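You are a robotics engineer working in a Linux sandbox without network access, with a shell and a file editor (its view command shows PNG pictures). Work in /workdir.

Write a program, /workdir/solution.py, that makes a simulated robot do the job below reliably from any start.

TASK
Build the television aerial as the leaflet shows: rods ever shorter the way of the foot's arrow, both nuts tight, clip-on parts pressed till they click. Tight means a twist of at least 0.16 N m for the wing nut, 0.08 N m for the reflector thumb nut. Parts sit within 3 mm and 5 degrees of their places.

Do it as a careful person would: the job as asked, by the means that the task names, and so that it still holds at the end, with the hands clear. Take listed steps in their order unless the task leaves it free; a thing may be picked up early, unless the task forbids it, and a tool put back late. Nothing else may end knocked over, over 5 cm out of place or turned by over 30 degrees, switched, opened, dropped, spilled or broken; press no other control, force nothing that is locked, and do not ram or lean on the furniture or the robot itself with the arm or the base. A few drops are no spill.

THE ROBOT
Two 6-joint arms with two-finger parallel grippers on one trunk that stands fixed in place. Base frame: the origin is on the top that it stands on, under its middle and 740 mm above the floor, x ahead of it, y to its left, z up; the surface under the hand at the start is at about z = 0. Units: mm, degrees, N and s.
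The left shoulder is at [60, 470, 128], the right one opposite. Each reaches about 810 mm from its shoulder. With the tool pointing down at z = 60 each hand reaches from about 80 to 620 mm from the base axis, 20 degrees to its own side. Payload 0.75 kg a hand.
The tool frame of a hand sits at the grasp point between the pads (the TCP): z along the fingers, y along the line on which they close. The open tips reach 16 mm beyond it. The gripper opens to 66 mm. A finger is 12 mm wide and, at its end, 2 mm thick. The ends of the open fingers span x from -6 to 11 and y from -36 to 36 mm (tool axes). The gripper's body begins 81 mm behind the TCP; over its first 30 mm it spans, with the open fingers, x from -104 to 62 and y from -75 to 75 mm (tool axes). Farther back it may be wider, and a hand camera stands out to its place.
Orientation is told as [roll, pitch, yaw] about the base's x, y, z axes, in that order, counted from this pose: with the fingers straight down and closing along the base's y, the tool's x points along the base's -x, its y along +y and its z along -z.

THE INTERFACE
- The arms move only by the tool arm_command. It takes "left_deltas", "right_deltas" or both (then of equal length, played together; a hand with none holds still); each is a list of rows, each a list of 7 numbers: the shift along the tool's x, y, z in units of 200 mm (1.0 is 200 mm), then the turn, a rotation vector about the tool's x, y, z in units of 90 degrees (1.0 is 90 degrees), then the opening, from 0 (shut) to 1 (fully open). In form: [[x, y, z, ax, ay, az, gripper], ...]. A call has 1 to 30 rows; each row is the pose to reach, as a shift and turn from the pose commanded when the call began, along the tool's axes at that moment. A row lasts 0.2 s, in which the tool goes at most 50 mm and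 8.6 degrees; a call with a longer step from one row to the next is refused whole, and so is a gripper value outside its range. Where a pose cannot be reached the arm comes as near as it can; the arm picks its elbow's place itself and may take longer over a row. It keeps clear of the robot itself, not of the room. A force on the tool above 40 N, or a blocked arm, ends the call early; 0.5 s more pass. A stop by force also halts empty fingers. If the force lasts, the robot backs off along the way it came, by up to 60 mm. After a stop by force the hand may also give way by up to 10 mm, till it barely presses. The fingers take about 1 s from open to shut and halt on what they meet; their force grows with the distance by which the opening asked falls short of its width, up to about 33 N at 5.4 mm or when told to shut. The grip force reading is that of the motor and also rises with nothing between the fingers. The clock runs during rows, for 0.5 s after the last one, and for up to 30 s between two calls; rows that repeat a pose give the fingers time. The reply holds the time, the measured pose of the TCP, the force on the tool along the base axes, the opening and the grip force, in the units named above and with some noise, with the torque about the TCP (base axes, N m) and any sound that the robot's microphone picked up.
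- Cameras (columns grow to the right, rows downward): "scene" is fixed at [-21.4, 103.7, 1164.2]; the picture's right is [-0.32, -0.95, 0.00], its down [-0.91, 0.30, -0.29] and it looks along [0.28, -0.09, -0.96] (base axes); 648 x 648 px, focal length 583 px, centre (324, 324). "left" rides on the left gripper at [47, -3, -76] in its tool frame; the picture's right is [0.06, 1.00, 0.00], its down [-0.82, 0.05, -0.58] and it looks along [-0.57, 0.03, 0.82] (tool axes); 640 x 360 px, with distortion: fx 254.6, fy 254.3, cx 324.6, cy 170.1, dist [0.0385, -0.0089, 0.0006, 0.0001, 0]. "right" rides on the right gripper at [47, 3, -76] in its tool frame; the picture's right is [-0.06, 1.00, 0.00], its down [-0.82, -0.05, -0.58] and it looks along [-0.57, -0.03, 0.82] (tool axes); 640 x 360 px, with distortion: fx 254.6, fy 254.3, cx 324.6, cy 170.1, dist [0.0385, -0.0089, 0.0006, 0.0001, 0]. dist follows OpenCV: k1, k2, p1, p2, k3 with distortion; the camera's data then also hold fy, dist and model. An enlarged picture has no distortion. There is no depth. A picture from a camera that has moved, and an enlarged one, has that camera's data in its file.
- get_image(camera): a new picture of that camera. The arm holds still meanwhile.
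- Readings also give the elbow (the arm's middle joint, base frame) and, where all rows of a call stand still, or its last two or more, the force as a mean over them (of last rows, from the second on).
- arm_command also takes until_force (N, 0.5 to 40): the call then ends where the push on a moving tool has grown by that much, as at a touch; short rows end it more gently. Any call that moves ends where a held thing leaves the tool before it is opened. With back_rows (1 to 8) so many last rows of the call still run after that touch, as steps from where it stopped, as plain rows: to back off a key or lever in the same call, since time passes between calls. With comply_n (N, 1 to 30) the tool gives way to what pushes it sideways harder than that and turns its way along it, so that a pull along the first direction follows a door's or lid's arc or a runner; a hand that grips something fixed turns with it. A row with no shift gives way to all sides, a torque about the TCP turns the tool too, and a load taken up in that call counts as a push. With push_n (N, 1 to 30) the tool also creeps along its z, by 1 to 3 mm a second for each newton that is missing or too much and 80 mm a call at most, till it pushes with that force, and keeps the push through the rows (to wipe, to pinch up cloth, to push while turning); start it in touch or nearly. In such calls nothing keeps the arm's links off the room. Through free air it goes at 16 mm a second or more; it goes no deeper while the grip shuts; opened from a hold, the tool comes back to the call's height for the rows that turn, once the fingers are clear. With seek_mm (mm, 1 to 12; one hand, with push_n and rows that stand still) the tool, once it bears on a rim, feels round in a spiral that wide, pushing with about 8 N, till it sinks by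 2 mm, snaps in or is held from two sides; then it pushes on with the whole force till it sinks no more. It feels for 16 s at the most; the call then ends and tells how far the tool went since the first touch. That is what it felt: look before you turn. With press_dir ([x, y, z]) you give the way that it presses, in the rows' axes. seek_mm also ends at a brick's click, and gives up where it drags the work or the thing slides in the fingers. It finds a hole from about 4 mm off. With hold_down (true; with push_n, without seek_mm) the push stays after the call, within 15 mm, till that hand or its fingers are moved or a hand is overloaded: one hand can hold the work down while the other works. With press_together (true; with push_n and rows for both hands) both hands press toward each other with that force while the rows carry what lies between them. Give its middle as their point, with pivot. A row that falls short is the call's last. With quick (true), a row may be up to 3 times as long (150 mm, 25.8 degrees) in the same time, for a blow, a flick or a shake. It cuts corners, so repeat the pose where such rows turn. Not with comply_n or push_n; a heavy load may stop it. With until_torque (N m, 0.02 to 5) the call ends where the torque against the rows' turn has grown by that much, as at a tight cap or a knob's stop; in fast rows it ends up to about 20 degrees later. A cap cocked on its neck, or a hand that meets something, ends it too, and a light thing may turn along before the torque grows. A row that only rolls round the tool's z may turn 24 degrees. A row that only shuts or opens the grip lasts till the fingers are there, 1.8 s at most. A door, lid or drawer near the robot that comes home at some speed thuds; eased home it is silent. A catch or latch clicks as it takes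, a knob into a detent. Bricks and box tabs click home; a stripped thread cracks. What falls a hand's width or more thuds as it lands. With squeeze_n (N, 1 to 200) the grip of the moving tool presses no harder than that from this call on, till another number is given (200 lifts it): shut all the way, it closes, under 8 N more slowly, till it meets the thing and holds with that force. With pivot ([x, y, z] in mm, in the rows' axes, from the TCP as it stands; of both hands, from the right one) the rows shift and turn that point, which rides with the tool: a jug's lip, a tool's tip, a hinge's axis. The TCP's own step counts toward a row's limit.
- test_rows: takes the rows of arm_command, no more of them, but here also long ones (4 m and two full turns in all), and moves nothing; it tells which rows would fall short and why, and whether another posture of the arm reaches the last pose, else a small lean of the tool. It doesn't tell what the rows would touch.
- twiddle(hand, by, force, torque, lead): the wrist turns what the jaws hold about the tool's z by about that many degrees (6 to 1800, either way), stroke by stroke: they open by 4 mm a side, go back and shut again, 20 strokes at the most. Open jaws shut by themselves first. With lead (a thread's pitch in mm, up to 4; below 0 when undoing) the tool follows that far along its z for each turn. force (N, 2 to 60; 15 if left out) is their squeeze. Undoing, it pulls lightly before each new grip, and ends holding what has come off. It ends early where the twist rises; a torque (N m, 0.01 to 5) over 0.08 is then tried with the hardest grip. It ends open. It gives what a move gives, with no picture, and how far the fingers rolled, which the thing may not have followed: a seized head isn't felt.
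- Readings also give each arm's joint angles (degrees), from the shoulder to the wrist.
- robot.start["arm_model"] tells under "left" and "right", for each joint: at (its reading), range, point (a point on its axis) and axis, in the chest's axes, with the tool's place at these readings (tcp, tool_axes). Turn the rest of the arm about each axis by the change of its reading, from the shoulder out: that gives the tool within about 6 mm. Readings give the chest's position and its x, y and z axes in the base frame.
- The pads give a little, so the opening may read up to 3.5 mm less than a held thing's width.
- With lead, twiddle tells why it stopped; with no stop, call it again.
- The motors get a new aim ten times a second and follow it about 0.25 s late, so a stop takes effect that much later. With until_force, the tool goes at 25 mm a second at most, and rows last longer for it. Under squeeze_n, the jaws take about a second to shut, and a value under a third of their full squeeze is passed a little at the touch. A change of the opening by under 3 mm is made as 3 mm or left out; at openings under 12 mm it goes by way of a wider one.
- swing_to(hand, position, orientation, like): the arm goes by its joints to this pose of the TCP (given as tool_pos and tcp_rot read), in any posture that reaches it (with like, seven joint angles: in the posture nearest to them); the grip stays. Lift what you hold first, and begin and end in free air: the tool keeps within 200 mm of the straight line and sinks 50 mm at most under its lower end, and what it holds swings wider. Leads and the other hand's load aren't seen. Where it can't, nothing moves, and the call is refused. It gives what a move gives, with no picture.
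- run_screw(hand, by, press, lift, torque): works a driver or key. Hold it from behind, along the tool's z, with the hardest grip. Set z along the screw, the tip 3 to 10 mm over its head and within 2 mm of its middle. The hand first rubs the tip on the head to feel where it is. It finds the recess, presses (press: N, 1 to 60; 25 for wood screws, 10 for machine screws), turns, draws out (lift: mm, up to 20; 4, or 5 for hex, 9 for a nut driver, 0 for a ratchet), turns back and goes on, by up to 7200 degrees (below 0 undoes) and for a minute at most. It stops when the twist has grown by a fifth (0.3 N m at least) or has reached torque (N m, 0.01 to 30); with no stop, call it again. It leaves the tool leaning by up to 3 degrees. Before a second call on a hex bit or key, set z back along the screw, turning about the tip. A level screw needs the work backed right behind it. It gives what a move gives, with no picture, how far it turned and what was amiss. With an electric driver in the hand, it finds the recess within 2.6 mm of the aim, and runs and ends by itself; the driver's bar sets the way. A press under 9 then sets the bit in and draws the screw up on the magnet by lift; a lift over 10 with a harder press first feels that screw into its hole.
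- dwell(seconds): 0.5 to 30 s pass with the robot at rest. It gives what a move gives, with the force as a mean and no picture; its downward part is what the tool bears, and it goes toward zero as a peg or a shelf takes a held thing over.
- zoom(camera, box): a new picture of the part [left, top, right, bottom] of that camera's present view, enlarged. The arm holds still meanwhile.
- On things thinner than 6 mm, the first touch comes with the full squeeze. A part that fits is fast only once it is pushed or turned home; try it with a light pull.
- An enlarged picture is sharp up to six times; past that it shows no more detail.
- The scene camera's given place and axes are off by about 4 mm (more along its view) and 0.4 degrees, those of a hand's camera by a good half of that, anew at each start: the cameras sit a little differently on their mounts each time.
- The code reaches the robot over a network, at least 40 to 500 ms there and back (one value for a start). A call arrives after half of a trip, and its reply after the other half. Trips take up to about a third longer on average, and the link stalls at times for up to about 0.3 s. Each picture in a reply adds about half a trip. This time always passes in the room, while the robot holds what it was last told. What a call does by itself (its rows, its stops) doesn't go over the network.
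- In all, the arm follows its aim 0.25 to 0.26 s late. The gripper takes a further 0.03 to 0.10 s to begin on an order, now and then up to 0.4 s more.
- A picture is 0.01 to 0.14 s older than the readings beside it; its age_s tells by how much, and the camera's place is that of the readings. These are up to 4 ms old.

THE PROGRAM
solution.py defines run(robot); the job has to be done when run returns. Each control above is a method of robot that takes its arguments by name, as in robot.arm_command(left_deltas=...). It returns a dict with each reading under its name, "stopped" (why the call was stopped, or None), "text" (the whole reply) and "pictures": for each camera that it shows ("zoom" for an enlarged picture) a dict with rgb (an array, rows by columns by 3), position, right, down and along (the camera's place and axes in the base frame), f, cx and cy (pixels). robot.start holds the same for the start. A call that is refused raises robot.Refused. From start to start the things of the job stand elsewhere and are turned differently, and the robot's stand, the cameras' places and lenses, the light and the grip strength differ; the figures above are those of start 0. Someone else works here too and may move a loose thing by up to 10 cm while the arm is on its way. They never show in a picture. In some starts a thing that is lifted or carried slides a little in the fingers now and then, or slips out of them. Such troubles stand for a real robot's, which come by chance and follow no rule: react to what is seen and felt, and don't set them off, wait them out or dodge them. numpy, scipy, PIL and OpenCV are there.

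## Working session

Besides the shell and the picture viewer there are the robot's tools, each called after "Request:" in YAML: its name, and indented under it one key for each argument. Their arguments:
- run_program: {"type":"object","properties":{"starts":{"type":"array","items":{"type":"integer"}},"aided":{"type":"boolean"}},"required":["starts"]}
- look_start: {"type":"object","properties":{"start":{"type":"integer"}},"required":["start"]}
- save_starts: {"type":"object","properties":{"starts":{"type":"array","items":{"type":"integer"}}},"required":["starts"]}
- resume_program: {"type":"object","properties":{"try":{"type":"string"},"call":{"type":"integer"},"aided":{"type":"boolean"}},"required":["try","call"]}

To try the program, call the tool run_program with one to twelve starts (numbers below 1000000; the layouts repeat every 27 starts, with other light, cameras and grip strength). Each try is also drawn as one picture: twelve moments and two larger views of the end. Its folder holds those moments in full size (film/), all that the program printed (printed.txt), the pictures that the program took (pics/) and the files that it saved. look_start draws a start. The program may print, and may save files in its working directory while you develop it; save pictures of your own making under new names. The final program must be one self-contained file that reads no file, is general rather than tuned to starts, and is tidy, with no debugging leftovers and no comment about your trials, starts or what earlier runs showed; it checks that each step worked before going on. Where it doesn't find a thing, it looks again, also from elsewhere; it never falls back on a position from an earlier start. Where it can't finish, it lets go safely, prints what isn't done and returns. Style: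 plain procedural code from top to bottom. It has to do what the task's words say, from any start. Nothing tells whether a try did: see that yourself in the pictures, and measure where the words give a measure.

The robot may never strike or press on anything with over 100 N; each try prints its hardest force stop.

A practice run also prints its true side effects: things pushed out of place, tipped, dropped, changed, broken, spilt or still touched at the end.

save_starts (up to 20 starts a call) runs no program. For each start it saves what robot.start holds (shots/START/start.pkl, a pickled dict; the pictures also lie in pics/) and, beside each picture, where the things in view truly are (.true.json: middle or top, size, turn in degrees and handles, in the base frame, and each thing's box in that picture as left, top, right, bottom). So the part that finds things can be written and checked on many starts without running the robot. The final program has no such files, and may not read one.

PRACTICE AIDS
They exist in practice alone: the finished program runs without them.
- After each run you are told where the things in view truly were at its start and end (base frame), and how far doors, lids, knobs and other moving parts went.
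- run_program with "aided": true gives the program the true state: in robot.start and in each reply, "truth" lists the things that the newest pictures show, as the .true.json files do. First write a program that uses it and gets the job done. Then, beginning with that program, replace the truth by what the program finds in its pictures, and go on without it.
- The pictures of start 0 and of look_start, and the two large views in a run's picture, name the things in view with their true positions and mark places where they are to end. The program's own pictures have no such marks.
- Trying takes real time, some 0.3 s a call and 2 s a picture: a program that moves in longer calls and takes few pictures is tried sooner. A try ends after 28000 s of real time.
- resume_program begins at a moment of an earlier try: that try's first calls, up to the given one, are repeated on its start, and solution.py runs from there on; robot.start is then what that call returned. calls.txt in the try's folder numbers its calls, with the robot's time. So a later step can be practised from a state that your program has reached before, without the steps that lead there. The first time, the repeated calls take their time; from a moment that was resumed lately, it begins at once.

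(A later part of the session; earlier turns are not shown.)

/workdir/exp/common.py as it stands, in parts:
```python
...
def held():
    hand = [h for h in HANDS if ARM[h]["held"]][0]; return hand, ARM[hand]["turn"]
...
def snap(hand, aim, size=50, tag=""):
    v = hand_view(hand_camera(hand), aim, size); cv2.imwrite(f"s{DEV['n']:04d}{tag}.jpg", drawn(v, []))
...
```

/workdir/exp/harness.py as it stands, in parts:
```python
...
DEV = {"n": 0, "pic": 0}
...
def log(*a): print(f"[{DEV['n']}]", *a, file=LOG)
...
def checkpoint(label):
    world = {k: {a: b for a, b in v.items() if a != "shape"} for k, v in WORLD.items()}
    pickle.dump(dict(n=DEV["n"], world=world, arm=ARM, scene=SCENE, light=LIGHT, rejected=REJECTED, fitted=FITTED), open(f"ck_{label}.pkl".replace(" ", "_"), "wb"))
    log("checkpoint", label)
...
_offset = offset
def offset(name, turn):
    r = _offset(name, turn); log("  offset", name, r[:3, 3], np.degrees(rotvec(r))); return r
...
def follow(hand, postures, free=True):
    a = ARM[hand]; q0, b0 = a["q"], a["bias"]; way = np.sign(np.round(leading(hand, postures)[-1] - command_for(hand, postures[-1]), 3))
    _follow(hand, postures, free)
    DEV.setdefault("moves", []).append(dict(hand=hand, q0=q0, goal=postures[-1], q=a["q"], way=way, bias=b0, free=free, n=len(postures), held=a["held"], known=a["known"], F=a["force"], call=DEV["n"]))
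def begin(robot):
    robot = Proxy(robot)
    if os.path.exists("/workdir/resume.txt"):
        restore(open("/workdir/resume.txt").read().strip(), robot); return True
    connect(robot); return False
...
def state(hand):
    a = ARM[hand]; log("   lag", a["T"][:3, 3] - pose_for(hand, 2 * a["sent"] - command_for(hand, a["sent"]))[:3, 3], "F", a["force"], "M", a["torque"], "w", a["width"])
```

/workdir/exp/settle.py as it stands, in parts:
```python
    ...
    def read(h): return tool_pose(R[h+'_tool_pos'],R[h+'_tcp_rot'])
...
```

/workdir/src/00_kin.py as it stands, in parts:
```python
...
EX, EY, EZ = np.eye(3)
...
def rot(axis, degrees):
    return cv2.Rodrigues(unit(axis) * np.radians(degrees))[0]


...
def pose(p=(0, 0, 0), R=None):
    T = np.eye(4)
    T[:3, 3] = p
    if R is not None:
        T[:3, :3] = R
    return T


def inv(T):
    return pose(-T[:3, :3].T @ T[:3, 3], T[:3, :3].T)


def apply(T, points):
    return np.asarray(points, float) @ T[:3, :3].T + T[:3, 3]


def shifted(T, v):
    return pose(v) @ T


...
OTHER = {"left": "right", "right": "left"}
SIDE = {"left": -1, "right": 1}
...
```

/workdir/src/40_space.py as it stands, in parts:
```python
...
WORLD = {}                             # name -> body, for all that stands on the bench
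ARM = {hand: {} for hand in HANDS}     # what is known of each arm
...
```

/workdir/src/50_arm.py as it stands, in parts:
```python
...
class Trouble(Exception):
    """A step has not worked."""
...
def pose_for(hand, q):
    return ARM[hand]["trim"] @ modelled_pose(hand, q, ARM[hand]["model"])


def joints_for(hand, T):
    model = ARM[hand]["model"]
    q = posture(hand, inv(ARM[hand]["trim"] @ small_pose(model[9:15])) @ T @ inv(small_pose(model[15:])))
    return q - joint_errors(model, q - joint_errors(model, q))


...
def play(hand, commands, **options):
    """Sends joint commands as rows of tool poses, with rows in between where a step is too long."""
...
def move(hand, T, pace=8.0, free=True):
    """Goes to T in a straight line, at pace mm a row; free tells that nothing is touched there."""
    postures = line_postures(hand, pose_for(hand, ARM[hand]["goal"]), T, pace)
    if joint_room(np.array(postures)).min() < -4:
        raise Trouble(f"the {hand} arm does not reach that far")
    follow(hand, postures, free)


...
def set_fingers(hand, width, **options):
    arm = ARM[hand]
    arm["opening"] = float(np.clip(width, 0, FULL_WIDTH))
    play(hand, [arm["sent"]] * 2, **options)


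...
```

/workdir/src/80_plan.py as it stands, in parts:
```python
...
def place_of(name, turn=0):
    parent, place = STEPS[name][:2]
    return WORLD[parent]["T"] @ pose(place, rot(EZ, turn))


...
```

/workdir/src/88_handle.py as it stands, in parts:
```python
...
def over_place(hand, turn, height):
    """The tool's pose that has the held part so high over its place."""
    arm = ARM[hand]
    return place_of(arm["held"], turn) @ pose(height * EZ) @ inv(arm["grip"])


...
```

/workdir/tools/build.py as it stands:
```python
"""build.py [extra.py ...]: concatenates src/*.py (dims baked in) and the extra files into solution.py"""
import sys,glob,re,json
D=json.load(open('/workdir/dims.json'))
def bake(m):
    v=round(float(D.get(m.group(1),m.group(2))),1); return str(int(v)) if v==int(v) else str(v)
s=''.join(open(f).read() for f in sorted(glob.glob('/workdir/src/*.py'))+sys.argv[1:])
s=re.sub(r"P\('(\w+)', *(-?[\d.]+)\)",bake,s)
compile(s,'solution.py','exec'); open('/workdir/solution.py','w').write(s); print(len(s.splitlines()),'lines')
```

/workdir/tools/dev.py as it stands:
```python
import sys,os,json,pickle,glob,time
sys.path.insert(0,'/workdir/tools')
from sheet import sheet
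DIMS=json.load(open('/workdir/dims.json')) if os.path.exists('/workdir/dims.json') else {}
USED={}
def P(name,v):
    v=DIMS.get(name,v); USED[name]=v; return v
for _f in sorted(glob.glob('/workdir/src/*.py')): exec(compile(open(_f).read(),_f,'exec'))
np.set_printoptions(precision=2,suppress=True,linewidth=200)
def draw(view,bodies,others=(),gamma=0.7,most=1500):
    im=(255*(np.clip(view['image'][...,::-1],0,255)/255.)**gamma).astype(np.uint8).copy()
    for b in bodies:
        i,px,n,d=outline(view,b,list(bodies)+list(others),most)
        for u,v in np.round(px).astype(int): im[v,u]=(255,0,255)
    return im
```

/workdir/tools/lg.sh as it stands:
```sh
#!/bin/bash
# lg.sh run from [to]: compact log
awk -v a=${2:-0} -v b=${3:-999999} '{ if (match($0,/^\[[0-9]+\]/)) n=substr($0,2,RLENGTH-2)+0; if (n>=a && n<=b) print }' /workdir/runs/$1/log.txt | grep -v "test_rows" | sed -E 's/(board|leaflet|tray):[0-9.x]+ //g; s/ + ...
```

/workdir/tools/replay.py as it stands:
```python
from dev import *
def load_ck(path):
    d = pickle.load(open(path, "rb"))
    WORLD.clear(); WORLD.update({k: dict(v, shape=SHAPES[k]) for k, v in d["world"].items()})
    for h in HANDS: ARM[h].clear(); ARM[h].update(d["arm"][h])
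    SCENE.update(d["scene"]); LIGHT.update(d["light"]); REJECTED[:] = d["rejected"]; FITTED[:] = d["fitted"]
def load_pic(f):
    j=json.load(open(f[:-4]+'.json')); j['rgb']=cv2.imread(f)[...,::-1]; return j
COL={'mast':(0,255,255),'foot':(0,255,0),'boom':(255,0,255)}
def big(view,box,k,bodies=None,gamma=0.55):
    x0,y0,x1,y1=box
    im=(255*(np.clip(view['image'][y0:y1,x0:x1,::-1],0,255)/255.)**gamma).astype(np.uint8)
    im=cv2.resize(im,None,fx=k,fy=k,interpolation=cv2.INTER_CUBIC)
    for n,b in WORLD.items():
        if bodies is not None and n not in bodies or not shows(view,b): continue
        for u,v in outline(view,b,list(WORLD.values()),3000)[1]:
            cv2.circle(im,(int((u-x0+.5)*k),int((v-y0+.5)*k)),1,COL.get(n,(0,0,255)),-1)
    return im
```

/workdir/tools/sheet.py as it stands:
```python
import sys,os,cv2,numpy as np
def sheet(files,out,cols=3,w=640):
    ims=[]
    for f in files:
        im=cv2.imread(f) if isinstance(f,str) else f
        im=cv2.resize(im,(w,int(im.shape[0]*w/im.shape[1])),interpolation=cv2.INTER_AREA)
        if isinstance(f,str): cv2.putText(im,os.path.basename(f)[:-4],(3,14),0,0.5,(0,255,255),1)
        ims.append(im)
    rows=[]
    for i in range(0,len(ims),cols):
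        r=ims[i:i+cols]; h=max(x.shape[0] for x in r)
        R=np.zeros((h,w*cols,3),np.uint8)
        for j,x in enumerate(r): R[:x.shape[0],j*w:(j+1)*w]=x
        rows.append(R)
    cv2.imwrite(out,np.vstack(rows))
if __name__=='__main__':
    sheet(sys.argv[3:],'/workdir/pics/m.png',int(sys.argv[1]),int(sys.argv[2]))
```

View /workdir/pics/m.png

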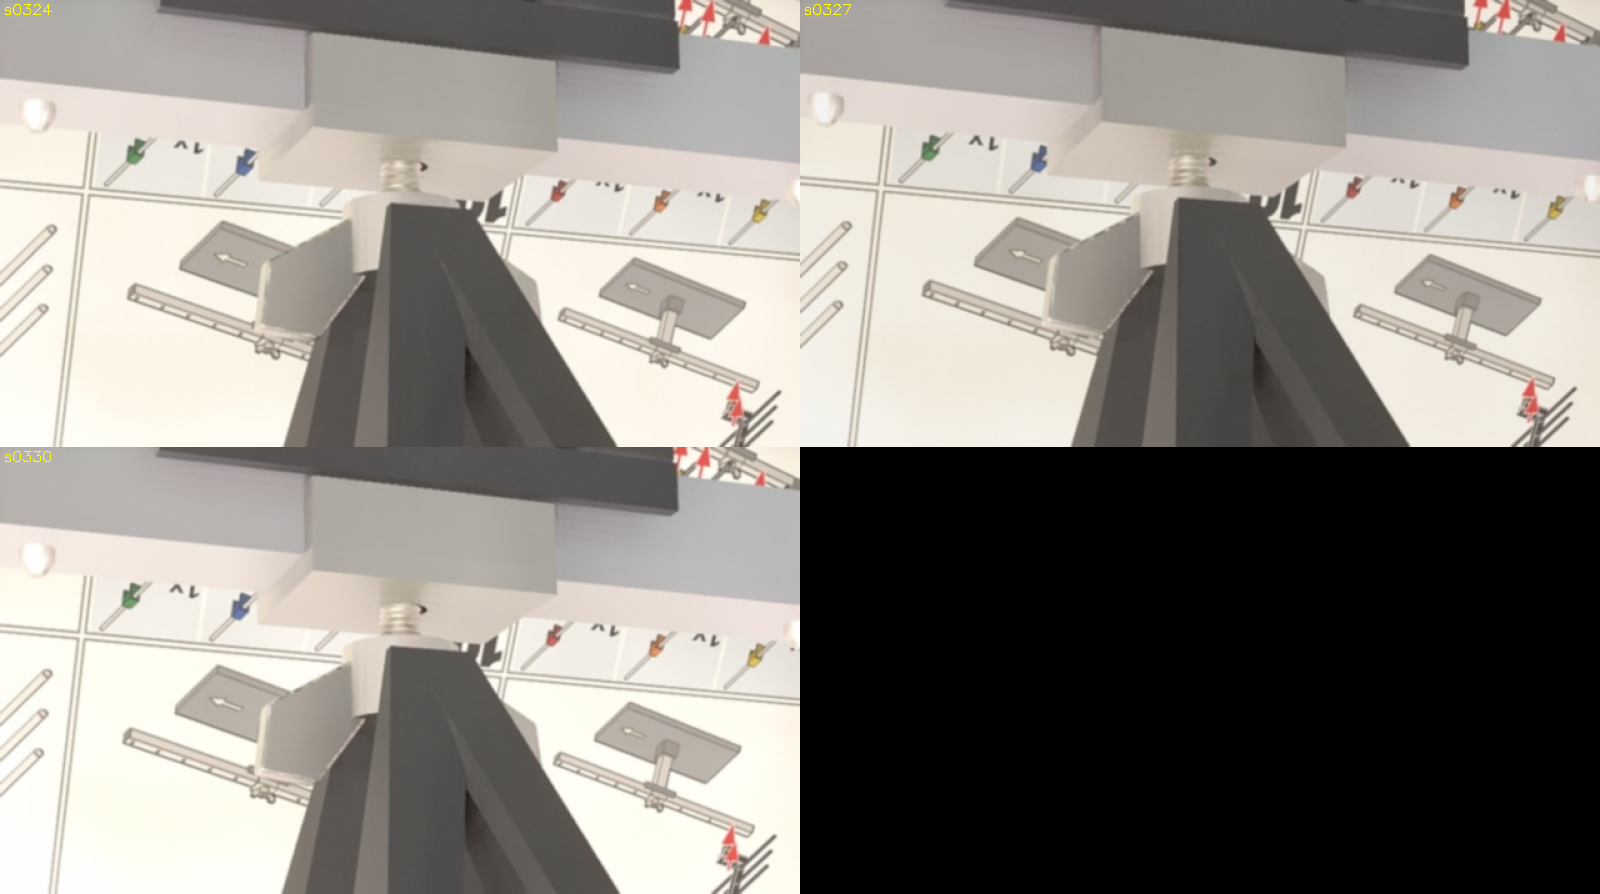

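```bash
cd /workdir && W=190 tools/lg.sh 025_start1 240 271 | cut -c1-150 | head -20; tail -12 runs/025_start1/calls.txt | cut -c1-200; ls start0/pics pics | head -40
```

```text
[240] observe right d[-0.27 -0.02 -0.35]/0.1 wing nut:0.91x562 moved [-0.2 -0.36 0.04]/0.4
[240] recognise wing nut {'score': 1.12, 'edges': 0.77, 'colour': 0.71, 'shown': 1.0, 'seen': 281.0} off [0.3 0.5]
[240] observe right d[-0.01 -0.02 -0.01]/0.0 wing nut:0.91x562 moved [ 0.03 -0.06 0.03]/0.1
[240] < inspect True
[240] > plan wing nut [12] True [23] []
[270] < plan leg(wing nut,right,w35.5,room 6,legs 2)
[270] > pick_up leg(wing nut,right,w35.5,room 6,legs 2)
320 570.5 s zoom
321 570.7 s zoom
322 574.1 s arm_command
323 577.5 s arm_command
324 577.7 s zoom
325 579.8 s arm_command
326 582.8 s arm_command
327 583.0 s zoom
328 585.1 s arm_command
329 588.0 s arm_command
330 588.1 s zoom
331 590.3 s arm_command
pics:
m.png
m0.png
m1.png

start0/pics:
000_left.json
000_left.png
000_right.json
000_right.png
000_scene.json
000_scene.png
```

```bash
cd /workdir && cat > exp/t10.py <<'E'
def spun(T, axis_pose, degrees, sink=0.0):
    return axis_pose @ pose(-sink * EZ, rot(EZ, -degrees)) @ inv(axis_pose) @ T
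def arc(hand, start, axis_pose, degrees, sink, pace=7.0):
    n = int(abs(degrees) / pace) + 1
    return list(joints_for(hand, np.array([spun(start, axis_pose, degrees * (i + 1) / n, sink * (i + 1) / n) for i in range(n)])))
@guarded
def run(robot):
    begin(robot)
    hand, turn = held(); arm = ARM[hand]; name = "wing nut"
    move(hand, over_place(hand, turn, 2), 1.5, False); offset(name, turn); state(hand)
    axis = pose(WORLD[name]["T"][:3, 3], place_of(name)[:3, :3])
    for i in range(16):
        start = pose_for(hand, arm["goal"])
        try:
            for part in range(2):
                follow(hand, arc(hand, pose_for(hand, arm["goal"]), axis, 90, 0.2), False)
                log(i, "q6", arm["q"][5].round(1), "lag6", (arm["sent"] - arm["q"])[5].round(2), "h", _offset(name, turn)[2, 3].round(2), "F", arm["force"], "M", arm["torque"], "w", arm["width"])
                if abs((arm["sent"] - arm["q"])[5]) > 1: raise Trouble("lag")
        except Trouble as e:
            log(e, DEV["text"]); break
        checkpoint(f"stroke{i}")
        if i % 3 == 0: snap(OTHER[hand], apply(place_of(name), 7 * EZ))
        set_fingers(hand, 46)
        follow(hand, arc(hand, pose_for(hand, arm["goal"]), axis, -180, 0), False)
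        set_fingers(hand, 0)
    snap(OTHER[hand], apply(place_of(name), 7 * EZ))
E
echo /workdir/runs/025_start1/ck_aimed.pkl > resume.txt && python tools/build.py exp/harness.py exp/common.py exp/t10.py && python - <<'E'
import sys; sys.path.insert(0,'/workdir/tools')
from replay import *
load_ck('/workdir/runs/025_start1/ck_aimed.pkl')
exec(open('/workdir/exp/t10.py').read().split('@guarded')[0])
axis=pose(WORLD['wing nut']['T'][:3,3],place_of('wing nut')[:3,:3])
print(np.array(arc('left',ARM['left']['T'],axis,180,0,45)))
E
```

```text
2233 lines
[[ 55.54  40.32  40.12  -2.12  99.62 110.93]
 [ 55.58  41.89  37.26  -2.29 101.25  74.95]
 [ 55.86  43.19  34.88  -2.64 102.52  39.15]
 [ 56.26  43.6   34.12  -3.03 102.81   3.47]
 [ 56.65  42.91  35.41  -3.31 101.96 -32.2 ]]
```

Request:
resume_program:
  try: "025_start1"
  call: 322

```text
start 1: the program ran to its end; ended at 817 s after 86 calls; force stops 0; side effects: aerial wing nut is still touched; picture: runs/026_start1/film.png
truly, at the start (base frame, mm): aerial boom middle [205.0, 20.0, 20.0], turned -90.0 degrees; boom clamp middle [113.0, -293.0, 6.0], turned -138.0 degrees; reflector grid middle [388.0, 418.0, 58.0], turned -86.0 degrees; balun board middle [400.0, 285.0, 24.0], turned -90.0 degrees; aerial mast middle [168.0, 307.0, 18.0], turned 142.0 degrees; wing nut middle [213.0, -397.0, 15.0], turned 169.0 degrees; red aerial rod middle [385.0, -330.0, 21.0], turned -90.0 degrees; orange aerial rod middle [385.0, -225.0, 21.0], turned -90.0 degrees; yellow aerial rod middle [385.0, -400.0, 21.0], turned -90.0 degrees; green aerial rod middle [385.0, -295.0, 21.0], turned -90.0 degrees; blue aerial rod middle [385.0, -365.0, 21.0], turned -90.0 degrees; white aerial rod middle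 [385.0, -260.0, 21.0], turned -90.0 degrees; reflector thumb nut middle [273.0, -269.0, 15.0], turned 37.0 degrees; dipole loop middle [360.0, 350.0, 26.0], turned -90.0 degrees; grey dipole lid middle [315.0, 285.0, 13.0], turned -90.0 degrees; aerial foot middle [365.0, 30.0, 28.0], turned -90.0 degrees
truly, at the end (base frame, mm): aerial boom middle [365.0, 30.0, 132.0], turned -92.0 degrees; boom clamp middle [365.0, 30.0, 132.0], turned 88.0 degrees; reflector grid middle [388.0, 418.0, 58.0], turned -86.0 degrees; balun board middle [400.0, 285.0, 24.0], turned -90.0 degrees; aerial mast middle [365.0, 30.0, 84.0], turned 88.0 degrees; wing nut middle [365.0, 30.0, 146.0], turned -149.0 degrees; red aerial rod middle [385.0, -330.0, 21.0], turned -90.0 degrees; orange aerial rod middle [385.0, -225.0, 21.0], turned -90.0 degrees; yellow aerial rod middle [385.0, -400.0, 21.0], turned -90.0 degrees; green aerial rod middle [385.0, -295.0, 21.0], turned -90.0 degrees; blue aerial rod middle [385.0, -365.0, 21.0], turned -90.0 degrees; white aerial rod middle [385.0, -260.0, 21.0], turned -90.0 degrees; reflector thumb nut middle [273.0, -269.0, 15.0], turned 37.0 degrees; dipole loop middle [360.0, 350.0, 26.0], turned -90.0 degrees; grey dipole lid middle [315.0, 285.0, 13.0], turned -90.0 degrees; red dust cap middle [508.0, 296.0, 17.0], turned -93.0 degrees
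calls 408 cpu 1
```

```bash
cd /workdir && W=190 tools/lg.sh 026_start1 0 | grep -v checkpoint | tail -48;  python tools/sheet.py 3 530 runs/026_start1/s*.jpg
```

```text
[324] 0 q6 57.2 lag6 -0.2 h 4.95 F [-3.3 3.6 -1.5] M [-0.08 0.05 0.03] w 12.9
[325] 0 q6 -32.0 lag6 -0.14 h 4.52 F [-1. 0.8 0.3] M [-0.25 0.06 0.01] w 12.9
[331] 1 q6 57.2 lag6 -0.28 h 3.09 F [ 3.4 -4.6 6.7] M [0.19 0.12 0.02] w 12.9
[332] 1 q6 -31.8 lag6 -0.36 h 2.82 F [ 4. -6.1 2.9] M [0.16 0.11 0.08] w 12.9
[337] 2 q6 57.2 lag6 -0.26 h 8.63 F [-4.8 6.5 0.7] M [-0.18 -0.07 0.03] w 12.6
[338] 2 q6 -31.8 lag6 -0.29 h 8.0 F [ 2.6 -4.3 7.3] M [0.16 0.23 0.05] w 12.6
[343] 3 q6 57.3 lag6 -0.36 h 5.7 F [ 3.5 -7. 7.3] M [0.18 0.11 0.11] w 12.6
[344] 3 q6 -32.1 lag6 0.0 h 5.44 F [-0.4 0.2 0.2] M [0. 0.05 0.01] w 12.6
[350] 4 q6 57.4 lag6 -0.39 h 0.8 F [-3.1 3.8 0.3] M [-0.24 -0.14 0.07] w 12.6
[351] 4 q6 -32.0 lag6 -0.15 h 0.82 F [ 0.8 -2.6 -0.1] M [0.18 0.03 0.06] w 12.6
[356] 5 q6 57.2 lag6 -0.26 h 0.52 F [ 3.1 -4.5 1.5] M [0.14 0.07 0. ] w 12.0
[357] 5 q6 -32.0 lag6 -0.14 h 2.14 F [-1.2 0.4 0.7] M [0.19 0.07 0.07] w 12.0
[362] 6 q6 57.3 lag6 -0.38 h 4.24 F [-1.4 2. 0.2] M [-0.29 -0.07 0.05] w 12.0
[363] 6 q6 -31.9 lag6 -0.23 h 4.22 F [-3.6 4.7 0. ] M [-0.2 -0.05 0.02] w 12.0
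[369] 7 q6 57.3 lag6 -0.34 h 3.04 F [ 6.4 -9.1 6.6] M [0.01 0.18 0.05] w 12.0
[370] 7 q6 -31.9 lag6 -0.2 h 3.0 F [-1.8 0.9 0.7] M [0.01 0.11 0.03] w 12.0
[375] 8 q6 57.2 lag6 -0.27 h 3.86 F [-4. 5.5 -0.5] M [-0.17 -0.17 0.01] w 12.0
[376] 8 q6 -31.9 lag6 -0.25 h 4.33 F [-5. 8.1 -0.8] M [-0.17 -0.2 0. ] w 12.0
[381] 9 q6 57.3 lag6 -0.31 h -1.41 F [-2.2 1.2 0.8] M [-0.35 -0.15 0.03] w 12.0
[382] 9 q6 -31.9 lag6 -0.19 h -1.86 F [ 3. -4.5 -0.1] M [0.05 0.01 0.04] w 12.0
[388] 10 q6 57.2 lag6 -0.27 h -0.83 F [ 6. -8.1 6.9] M [0.23 0.13 0.03] w 12.0
[389] 10 q6 -32.0 lag6 -0.1 h -0.86 F [ 1.4 -2.8 0.8] M [0.12 0.07 0.06] w 12.0
[394] 11 q6 57.4 lag6 -0.47 h 0.4 F [ 6.2 -8.5 7. ] M [0.09 0.26 0.02] w 12.0
[395] 11 q6 -32.0 lag6 -0.13 h 1.22 F [-1.8 3.2 0. ] M [-0.19 -0.17 0.01] w 12.0
[400] 12 q6 57.4 lag6 -0.48 h 1.36 F [-0.7 1.9 0.1] M [-0.04 -0.09 0.06] w 12.0
[401] 12 q6 -31.7 lag6 -0.4 h 1.52 F [-3.1 5.9 -1. ] M [-0.12 -0.16 0.02] w 12.0
[407] 13 q6 59.1 lag6 -2.14 h -1.31 F [ 4.1 -7.9 6.8] M [0.16 0.03 0.33] w 12.3
[407] lag clock: 816.9
left_tool_pos: [370.5, 27.8, 152.2]
left_tcp_rot: [1.4, -1.9, 3.6]
left_wrist_force: [4.1, -7.9, 6.8]
left_ft_torque: [0.16, 0.03, 0.33]
left_grip_width: 12.3
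left_gripper_force: 33.0
left_joint angles: [55.8, 41.6, 0.0, 40.9, -2.3, 97.8, 59.0]
left_elbow: [196.8, 268.1, 313.2]
right_tool_pos: [246.1, -24.5, 188.6]
right_tcp_rot: [-5.5, -47.1, 24.0]
right_wrist_force: [-0.6, -1.0, 0.0]
right_ft_torque: [0.01, 0.01, 0.01]
right_grip_width: 65.5
right_gripper_force: 0.1
right_joint angles: [83.6, 11.7, 0.0, 94.9, -50.1, 62.2, 82.2]
right_elbow: [72.9, -352.1, 409.9]
left joints allow a turn about the tool's z of: [230.0, -110.0]
chest position: [0.1, 0.1, 127.9]
chest axes: [[1.0, 0.0, 0.0001], [0.0, 1.0, 0.0], [-0.0001, 0.0, 1.0]]
[408] cpu 1
```

```bash
cd /workdir && cat > exp/t11.py <<'E'
def roll(hand, degrees, pace=20):
    arm = ARM[hand]; n = int(abs(degrees) / pace) + 1
    step = np.array([0, 0, 0, 0, 0, SIDE[hand] * degrees / n])
    play(hand, [arm["sent"] + step * (i + 1) for i in range(n)])
@guarded
def run(robot):
    begin(robot)
    hand, turn = held(); arm = ARM[hand]; name = "wing nut"
    set_fingers(hand, 46); roll(hand, -180); set_fingers(hand, 0); q0 = arm["q"][5]
    out = []
    for i in range(50):
        roll(hand, 5)
        out.append(f"{q0 - arm['q'][5]:.1f}:{(arm['sent'] - arm['q'])[5]:.2f}/{arm['torque'][2]:.2f}/w{arm['width']}")
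        if i % 8 == 0: snap(OTHER[hand], apply(place_of(name), 7 * EZ), 120)
        if abs(arm["torque"][2]) > 1.5: break
    log(" ".join(out))
    snap(OTHER[hand], apply(place_of(name), 7 * EZ), 120)
E
echo /workdir/runs/026_start1/ck_stroke12.pkl > resume.txt && python tools/build.py exp/harness.py exp/common.py exp/t11.py && grep stroke12 runs/026_start1/log.txt
```

```text
2224 lines
[401] checkpoint stroke12
```

Request:
resume_program:
  try: "026_start1"
  call: 401

```text
start 1: the program ran to its end; ended at 843 s after 44 calls; force stops 0; side effects: aerial wing nut is still touched; picture: runs/027_start1/film.png
truly, at the start (base frame, mm): aerial boom middle [205.0, 20.0, 20.0], turned -90.0 degrees; boom clamp middle [113.0, -293.0, 6.0], turned -138.0 degrees; reflector grid middle [388.0, 418.0, 58.0], turned -86.0 degrees; balun board middle [400.0, 285.0, 24.0], turned -90.0 degrees; aerial mast middle [168.0, 307.0, 18.0], turned 142.0 degrees; wing nut middle [213.0, -397.0, 15.0], turned 169.0 degrees; red aerial rod middle [385.0, -330.0, 21.0], turned -90.0 degrees; orange aerial rod middle [385.0, -225.0, 21.0], turned -90.0 degrees; yellow aerial rod middle [385.0, -400.0, 21.0], turned -90.0 degrees; green aerial rod middle [385.0, -295.0, 21.0], turned -90.0 degrees; blue aerial rod middle [385.0, -365.0, 21.0], turned -90.0 degrees; white aerial rod middle [385.0, -260.0, 21.0], turned -90.0 degrees; reflector thumb nut middle [273.0, -269.0, 15.0], turned 37.0 degrees; dipole loop middle [360.0, 350.0, 26.0], turned -90.0 degrees; grey dipole lid middle [315.0, 285.0, 13.0], turned -90.0 degrees; aerial foot middle [365.0, 30.0, 28.0], turned -90.0 degrees
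truly, at the end (base frame, mm): aerial boom middle [368.0, 27.0, 132.0], turned -90.0 degrees; boom clamp middle [368.0, 27.0, 132.0], turned 89.0 degrees; reflector grid middle [388.0, 418.0, 58.0], turned -86.0 degrees; balun board middle [400.0, 285.0, 24.0], turned -90.0 degrees; aerial mast middle [367.0, 28.0, 84.0], turned 90.0 degrees; wing nut middle [369.0, 26.0, 146.0], turned -177.0 degrees; red aerial rod middle [385.0, -330.0, 21.0], turned -90.0 degrees; orange aerial rod middle [385.0, -225.0, 21.0], turned -90.0 degrees; yellow aerial rod middle [385.0, -400.0, 21.0], turned -90.0 degrees; green aerial rod middle [385.0, -295.0, 21.0], turned -90.0 degrees; blue aerial rod middle [385.0, -365.0, 21.0], turned -90.0 degrees; white aerial rod middle [385.0, -260.0, 21.0], turned -90.0 degrees; reflector thumb nut middle [273.0, -269.0, 15.0], turned 37.0 degrees; dipole loop middle [360.0, 350.0, 26.0], turned -90.0 degrees; grey dipole lid middle [315.0, 285.0, 13.0], turned -90.0 degrees; red dust cap middle [508.0, 296.0, 17.0], turned -93.0 degrees
Traceback (most recent call last):
  File "solution.py", line 2211, in roll
    play(hand, [arm["sent"] + step * (i + 1) for i in range(n)])
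    ~~~~^^^^^^^^^^^^^^^^^^^^^^^^^^^^^^^^^^^^^^^^^^^^^^^^^^^^^^^^
  File "solution.py", line 806, in play
    raise Trouble(f"the {hand} arm was stopped: {reply['stopped']}")
<run_path>.Trouble: the left arm was stopped: stopped in row 1 (left hand): the held thing left the tool; the commanded pose is now the measured one
calls 445 cpu 1
```

```bash
cd /workdir && W=2500 tools/lg.sh 027_start1 0
```

```text
[445] ! arm_command {'stopped': 'stopped in row 1 (left hand): the held thing left the tool; the commanded pose is now the measured one', 'stopped in row 1 (left hand)': 'the held thing left the tool; the commanded pose is now the measured one'}
Traceback (most recent call last):
 File "solution.py", line 2204, in run
 try: f(robot)
 ~^^^^^^^
 File "solution.py", line 2219, in run
 roll(hand, 5)
 ~~~~^^^^^^^^^
 File "solution.py", line 2211, in roll
 play(hand, [arm["sent"] + step * (i + 1) for i in range(n)])
 ~~~~^^^^^^^^^^^^^^^^^^^^^^^^^^^^^^^^^^^^^^^^^^^^^^^^^^^^^^^^
 File "solution.py", line 806, in play
 raise Trouble(f"the {hand} arm was stopped: {reply['stopped']}")
<run_path>.Trouble: the left arm was stopped: stopped in row 1 (left hand): the held thing left the tool; the commanded pose is now the measured one
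[445] checkpoint end
[445] cpu 1
```

```bash
cd /workdir && ls runs/ | head -30 | tr '\n' ' '; ls runs/001_start0/pics runs/002_start0/pics runs/003_start0/pics 2>/dev/null | grep png | head -60 | tr '\n' ' '; python tools/sheet.py 3 530 runs/027_start1/s0*.jpg
```

```text
002_start1 003_start1 004_start0 004_start1 004_start2 004_start3 005_start1 006_start1 007_start1 007_start2 008_start1 009_start1 010_start9 011_start11 011_start14 011_start16 011_start2 011_start5 011_start9 012_start11 012_start14 012_start16 012_start2 012_start7 012_start9 013_start0 013_start1 014_start0 015_start0 016_start0 
```

View /workdir/pics/m.png

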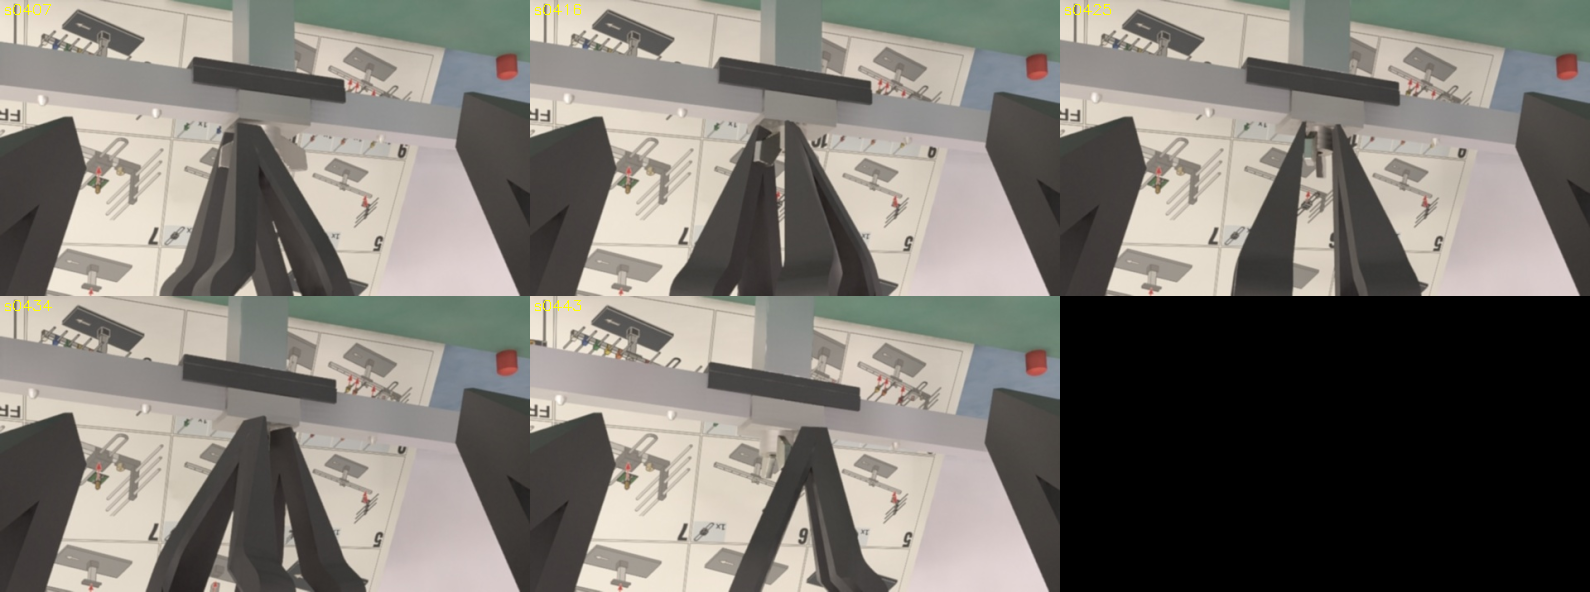

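```bash
cd /workdir && ls runs/002_start1/pics runs/003_start1/pics | grep png | tr '\n' ' '; python tools/sheet.py 4 400 $(ls runs/003_start1/pics/*zoom*.png runs/002_start1/pics/*zoom*.png 2>/dev/null | head -20)
```

```text
000_left.png 000_right.png 000_scene.png 003_scene.png 004_zoom.png 005_zoom.png 006_zoom.png 007_zoom.png 008_zoom.png 009_zoom.png 010_zoom.png 011_zoom.png 012_zoom.png 013_zoom.png 014_zoom.png 000_left.png 000_right.png 000_scene.png 003_left.png 004_zoom.png 007_left.png 008_zoom.png 010_left.png 011_zoom.png 013_left.png 014_zoom.png 017_left.png 018_zoom.png 020_left.png 021_zoom.png 024_left.png 025_zoom.png 027_left.png 028_zoom.png 030_left.png 031_zoom.png 034_left.png 035_zoom.png 037_left.png 038_zoom.png 041_left.png 042_zoom.png 044_left.png 045_zoom.png 047_left.png 048_zoom.png 051_left.png 052_zoom.png 054_left.png 055_zoom.png 057_left.png 058_zoom.png 061_left.png 062_zoom.png 066_left.png 067_zoom.png 069_left.png 070_zoom.png 073_left.png 074_zoom.png 076_left.png 077_zoom.png 080_left.png 081_zoom.png 083_left.png 084_zoom.png 087_left.png 088_zoom.png 090_left.png 091_zoom.png 094_left.png 095_zoom.png 097_left.png 098_zoom.png 100_left.png 101_zoom.png 104_left.png 105_zoom.png 107_left.png 108_zoom.png 112_right.png 113_zoom.png 115_right.png 116_zoom.png 119_right.png 120_zoom.png 122_right.png 123_zoom.png 126_right.png 127_zoom.png 129_right.png 130_zoom.png 133_right.png 134_zoom.png 136_right.png 137_zoom.png 139_right.png 140_zoom.png 143_right.png 144_zoom.png 146_right.png 147_zoom.png 150_right.png 151_zoom.png 154_right.png 155_zoom.png 157_right.png 158_zoom.png 161_right.png 162_zoom.png 166_right.png 167_zoom.png 169_right.png 170_zoom.png 173_right.png 174_zoom.png 176_right.png 177_zoom.png 179_right.png 180_zoom.png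 
```

View /workdir/pics/m.png

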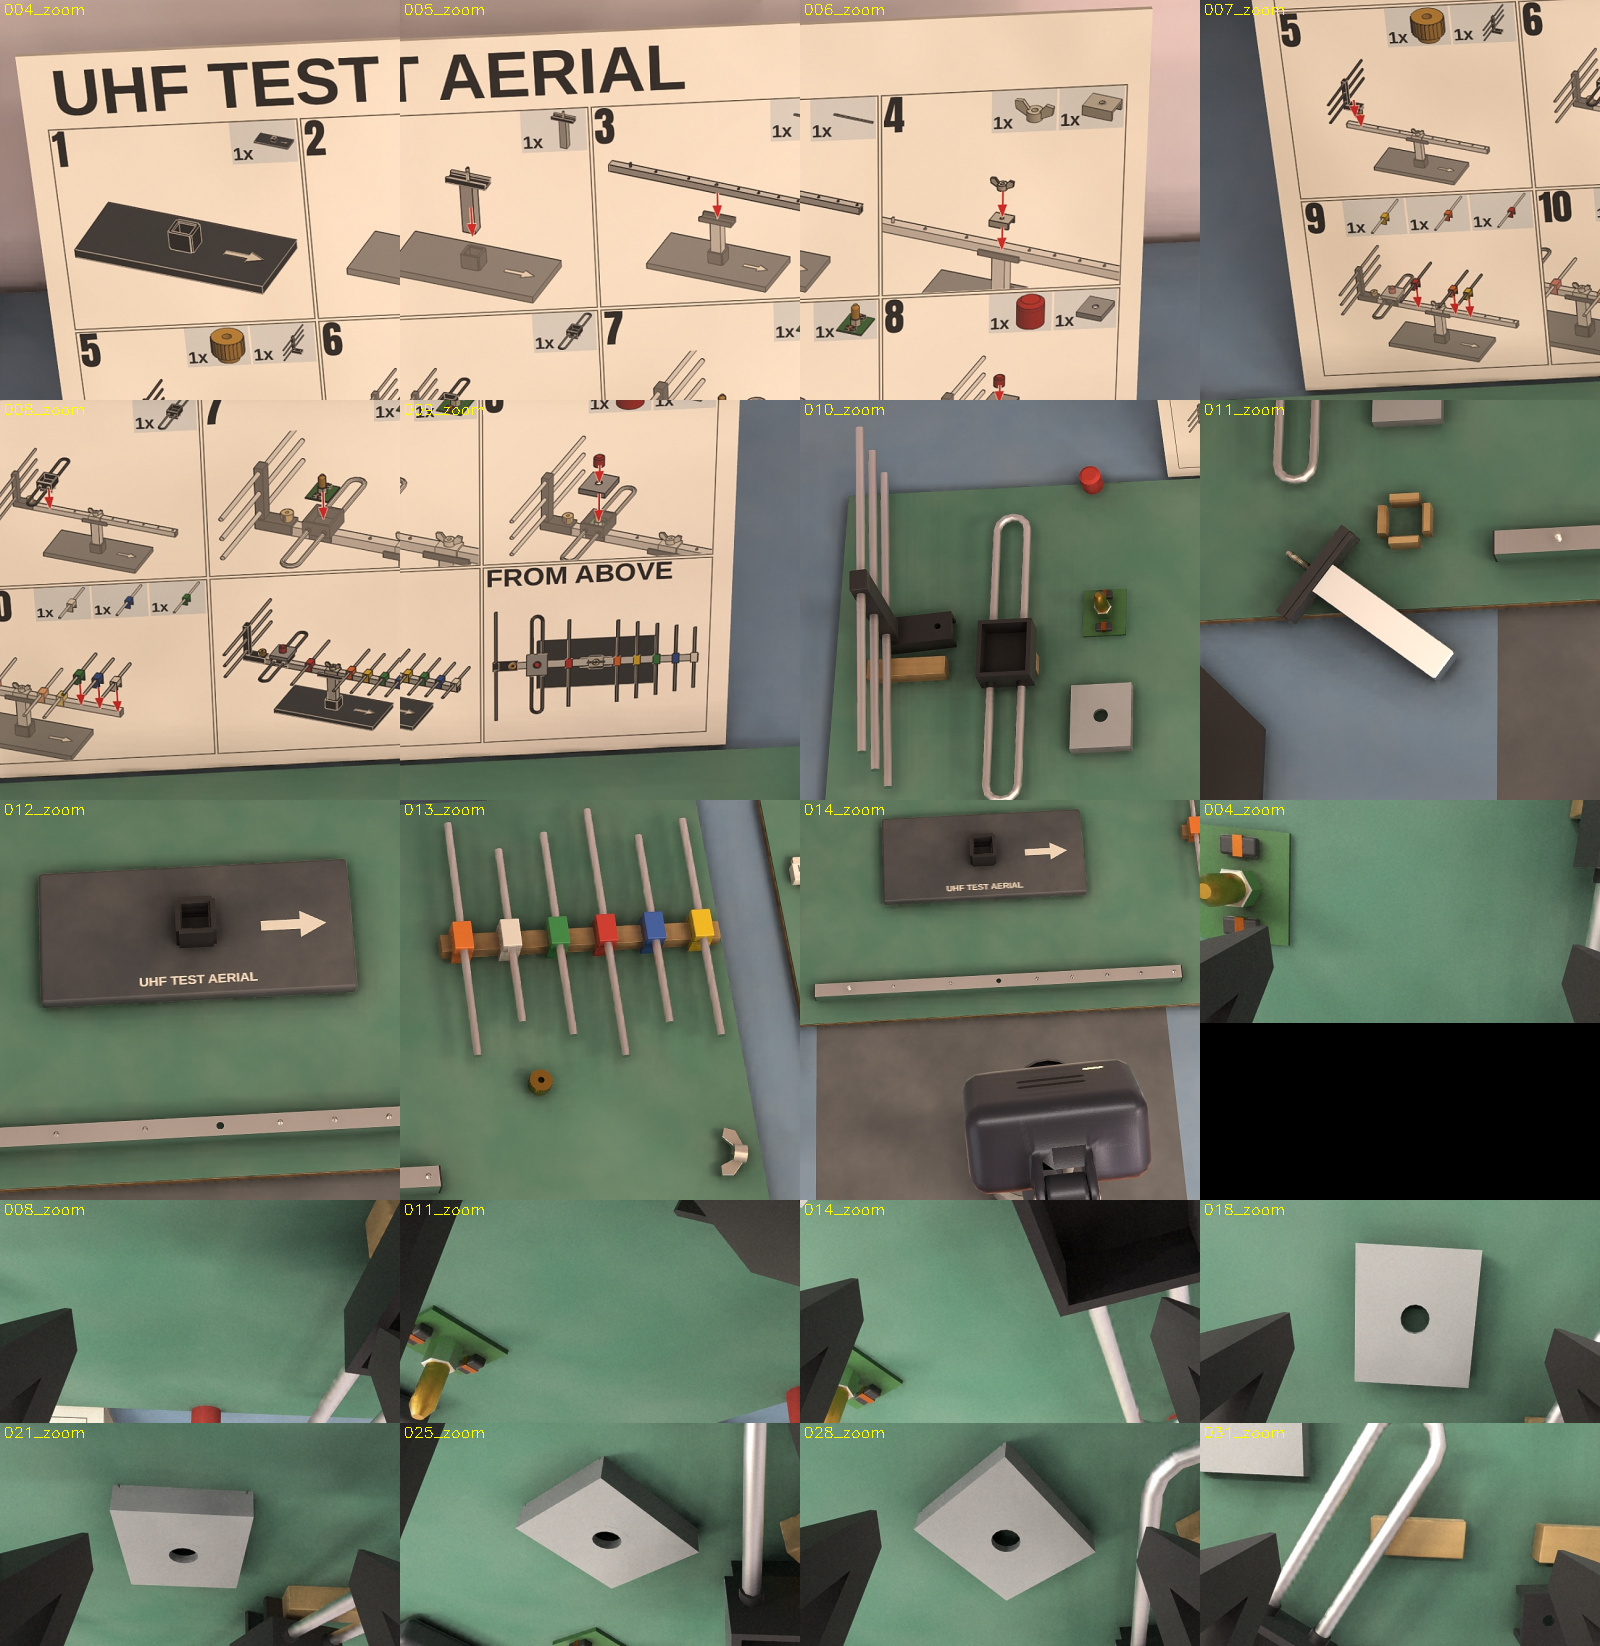

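```bash
cd /workdir && ls runs/026_start1/film | tr '\n' ' '; python -c "
import cv2; im=cv2.imread('runs/026_start1/film.png'); print(im.shape); h=im.shape[0]; cv2.imwrite('pics/m.png', im[int(h*0.55):])"
```

```text
00_443s.png 01_467s.png 02_495s.png 03_524s.png 04_553s.png 05_585s.png 06_654s.png 07_690s.png 08_726s.png 09_766s.png 10_809s.png 11_817s.png (1000, 1280, 3)
```

View /workdir/pics/m.png

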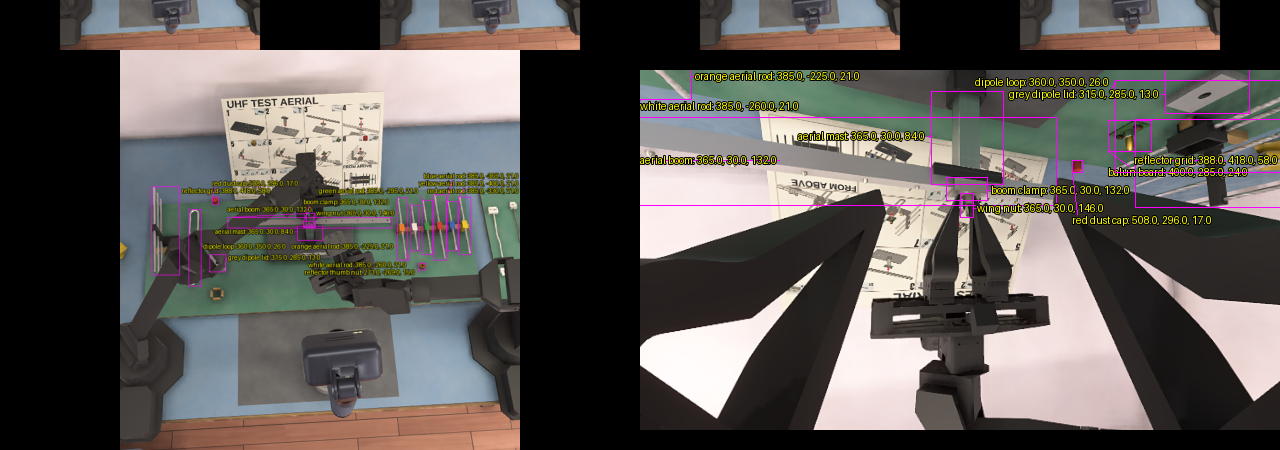

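```bash
cd /workdir && cat > exp/t11.py <<'E'
@guarded
def run(robot):
    begin(robot)
    hand, turn = held(); arm = ARM[hand]; name = "wing nut"
    T = arm["T"]
    for d in range(3, 30, 3):
        move(hand, shifted(T, -d * EZ), 1.5, False)
        log(d, (arm["T"] - T)[:3, 3], arm["force"], arm["width"])
        if d % 9 == 0: snap(OTHER[hand], apply(place_of(name), 7 * EZ), 120)
    move(hand, T, 3, False)
E
python tools/build.py exp/harness.py exp/common.py exp/t11.py
```

```text
2217 lines
```

Request:
resume_program:
  try: "026_start1"
  call: 401

```text
start 1: the program ran to its end; ended at 823 s after 13 calls; force stops 0; side effects: aerial wing nut is still touched; picture: runs/028_start1/film.png
truly, at the start (base frame, mm): aerial boom middle [205.0, 20.0, 20.0], turned -90.0 degrees; boom clamp middle [113.0, -293.0, 6.0], turned -138.0 degrees; reflector grid middle [388.0, 418.0, 58.0], turned -86.0 degrees; balun board middle [400.0, 285.0, 24.0], turned -90.0 degrees; aerial mast middle [168.0, 307.0, 18.0], turned 142.0 degrees; wing nut middle [213.0, -397.0, 15.0], turned 169.0 degrees; red aerial rod middle [385.0, -330.0, 21.0], turned -90.0 degrees; orange aerial rod middle [385.0, -225.0, 21.0], turned -90.0 degrees; yellow aerial rod middle [385.0, -400.0, 21.0], turned -90.0 degrees; green aerial rod middle [385.0, -295.0, 21.0], turned -90.0 degrees; blue aerial rod middle [385.0, -365.0, 21.0], turned -90.0 degrees; white aerial rod middle [385.0, -260.0, 21.0], turned -90.0 degrees; reflector thumb nut middle [273.0, -269.0, 15.0], turned 37.0 degrees; dipole loop middle [360.0, 350.0, 26.0], turned -90.0 degrees; grey dipole lid middle [315.0, 285.0, 13.0], turned -90.0 degrees; aerial foot middle [365.0, 30.0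, 28.0], turned -90.0 degrees
truly, at the end (base frame, mm): aerial boom middle [365.0, 31.0, 130.0], turned -91.0 degrees; boom clamp middle [365.0, 31.0, 131.0], turned 89.0 degrees; reflector grid middle [388.0, 418.0, 58.0], turned -86.0 degrees; balun board middle [400.0, 285.0, 24.0], turned -90.0 degrees; aerial mast middle [365.0, 30.0, 83.0], turned 90.0 degrees; wing nut middle [365.0, 30.0, 145.0], turned -67.0 degrees; red aerial rod middle [385.0, -330.0, 21.0], turned -90.0 degrees; orange aerial rod middle [385.0, -225.0, 21.0], turned -90.0 degrees; yellow aerial rod middle [385.0, -400.0, 21.0], turned -90.0 degrees; green aerial rod middle [385.0, -295.0, 21.0], turned -90.0 degrees; blue aerial rod middle [385.0, -365.0, 21.0], turned -90.0 degrees; white aerial rod middle [385.0, -260.0, 21.0], turned -90.0 degrees; reflector thumb nut middle [273.0, -269.0, 15.0], turned 37.0 degrees; dipole loop middle [360.0, 350.0, 26.0], turned -90.0 degrees; grey dipole lid middle [315.0, 285.0, 13.0], turned -90.0 degrees; red dust cap middle [508.0, 296.0, 17.0], turned -93.0 degrees
calls 414 cpu 1
```

```bash
cd /workdir && W=400 tools/lg.sh 028_start1 0
```

```text
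[402] 3 [-0.01 0.08 -0.7 ] [ 2.8 -6.6 8.1] 12.0
[403] 6 [-0.34 0.57 -0.63] [-3. 5.6 0.7] 12.0
[404] 9 [ 0.07 -0.12 -0.73] [-3.6 4.6 0.6] 12.0
[406] 12 [ 0.77 -0.62 -0.95] [ 2.6 -4.1 10.9] 12.0
[407] 15 [ 0.36 -0.13 -0.85] [-4.7 5.7 3.4] 12.0
[408] 18 [ 0.87 -1.52 -1.45] [ 1.3 -1.4 12.3] 12.0
[410] ! arm_command {'heard': 'snap'}
[410] 21 [-0.15 -0.44 -3.09] [ 1.3 -2.2 12.8] 12.3
[411] 24 [-0.05 -0.45 -3.19] [-5.4 8.1 11.9] 12.3
[412] 27 [-0.06 -0.35 -3.2 ] [-4.3 7.5 13.1] 12.3
[414] checkpoint end
[414] cpu 1
```

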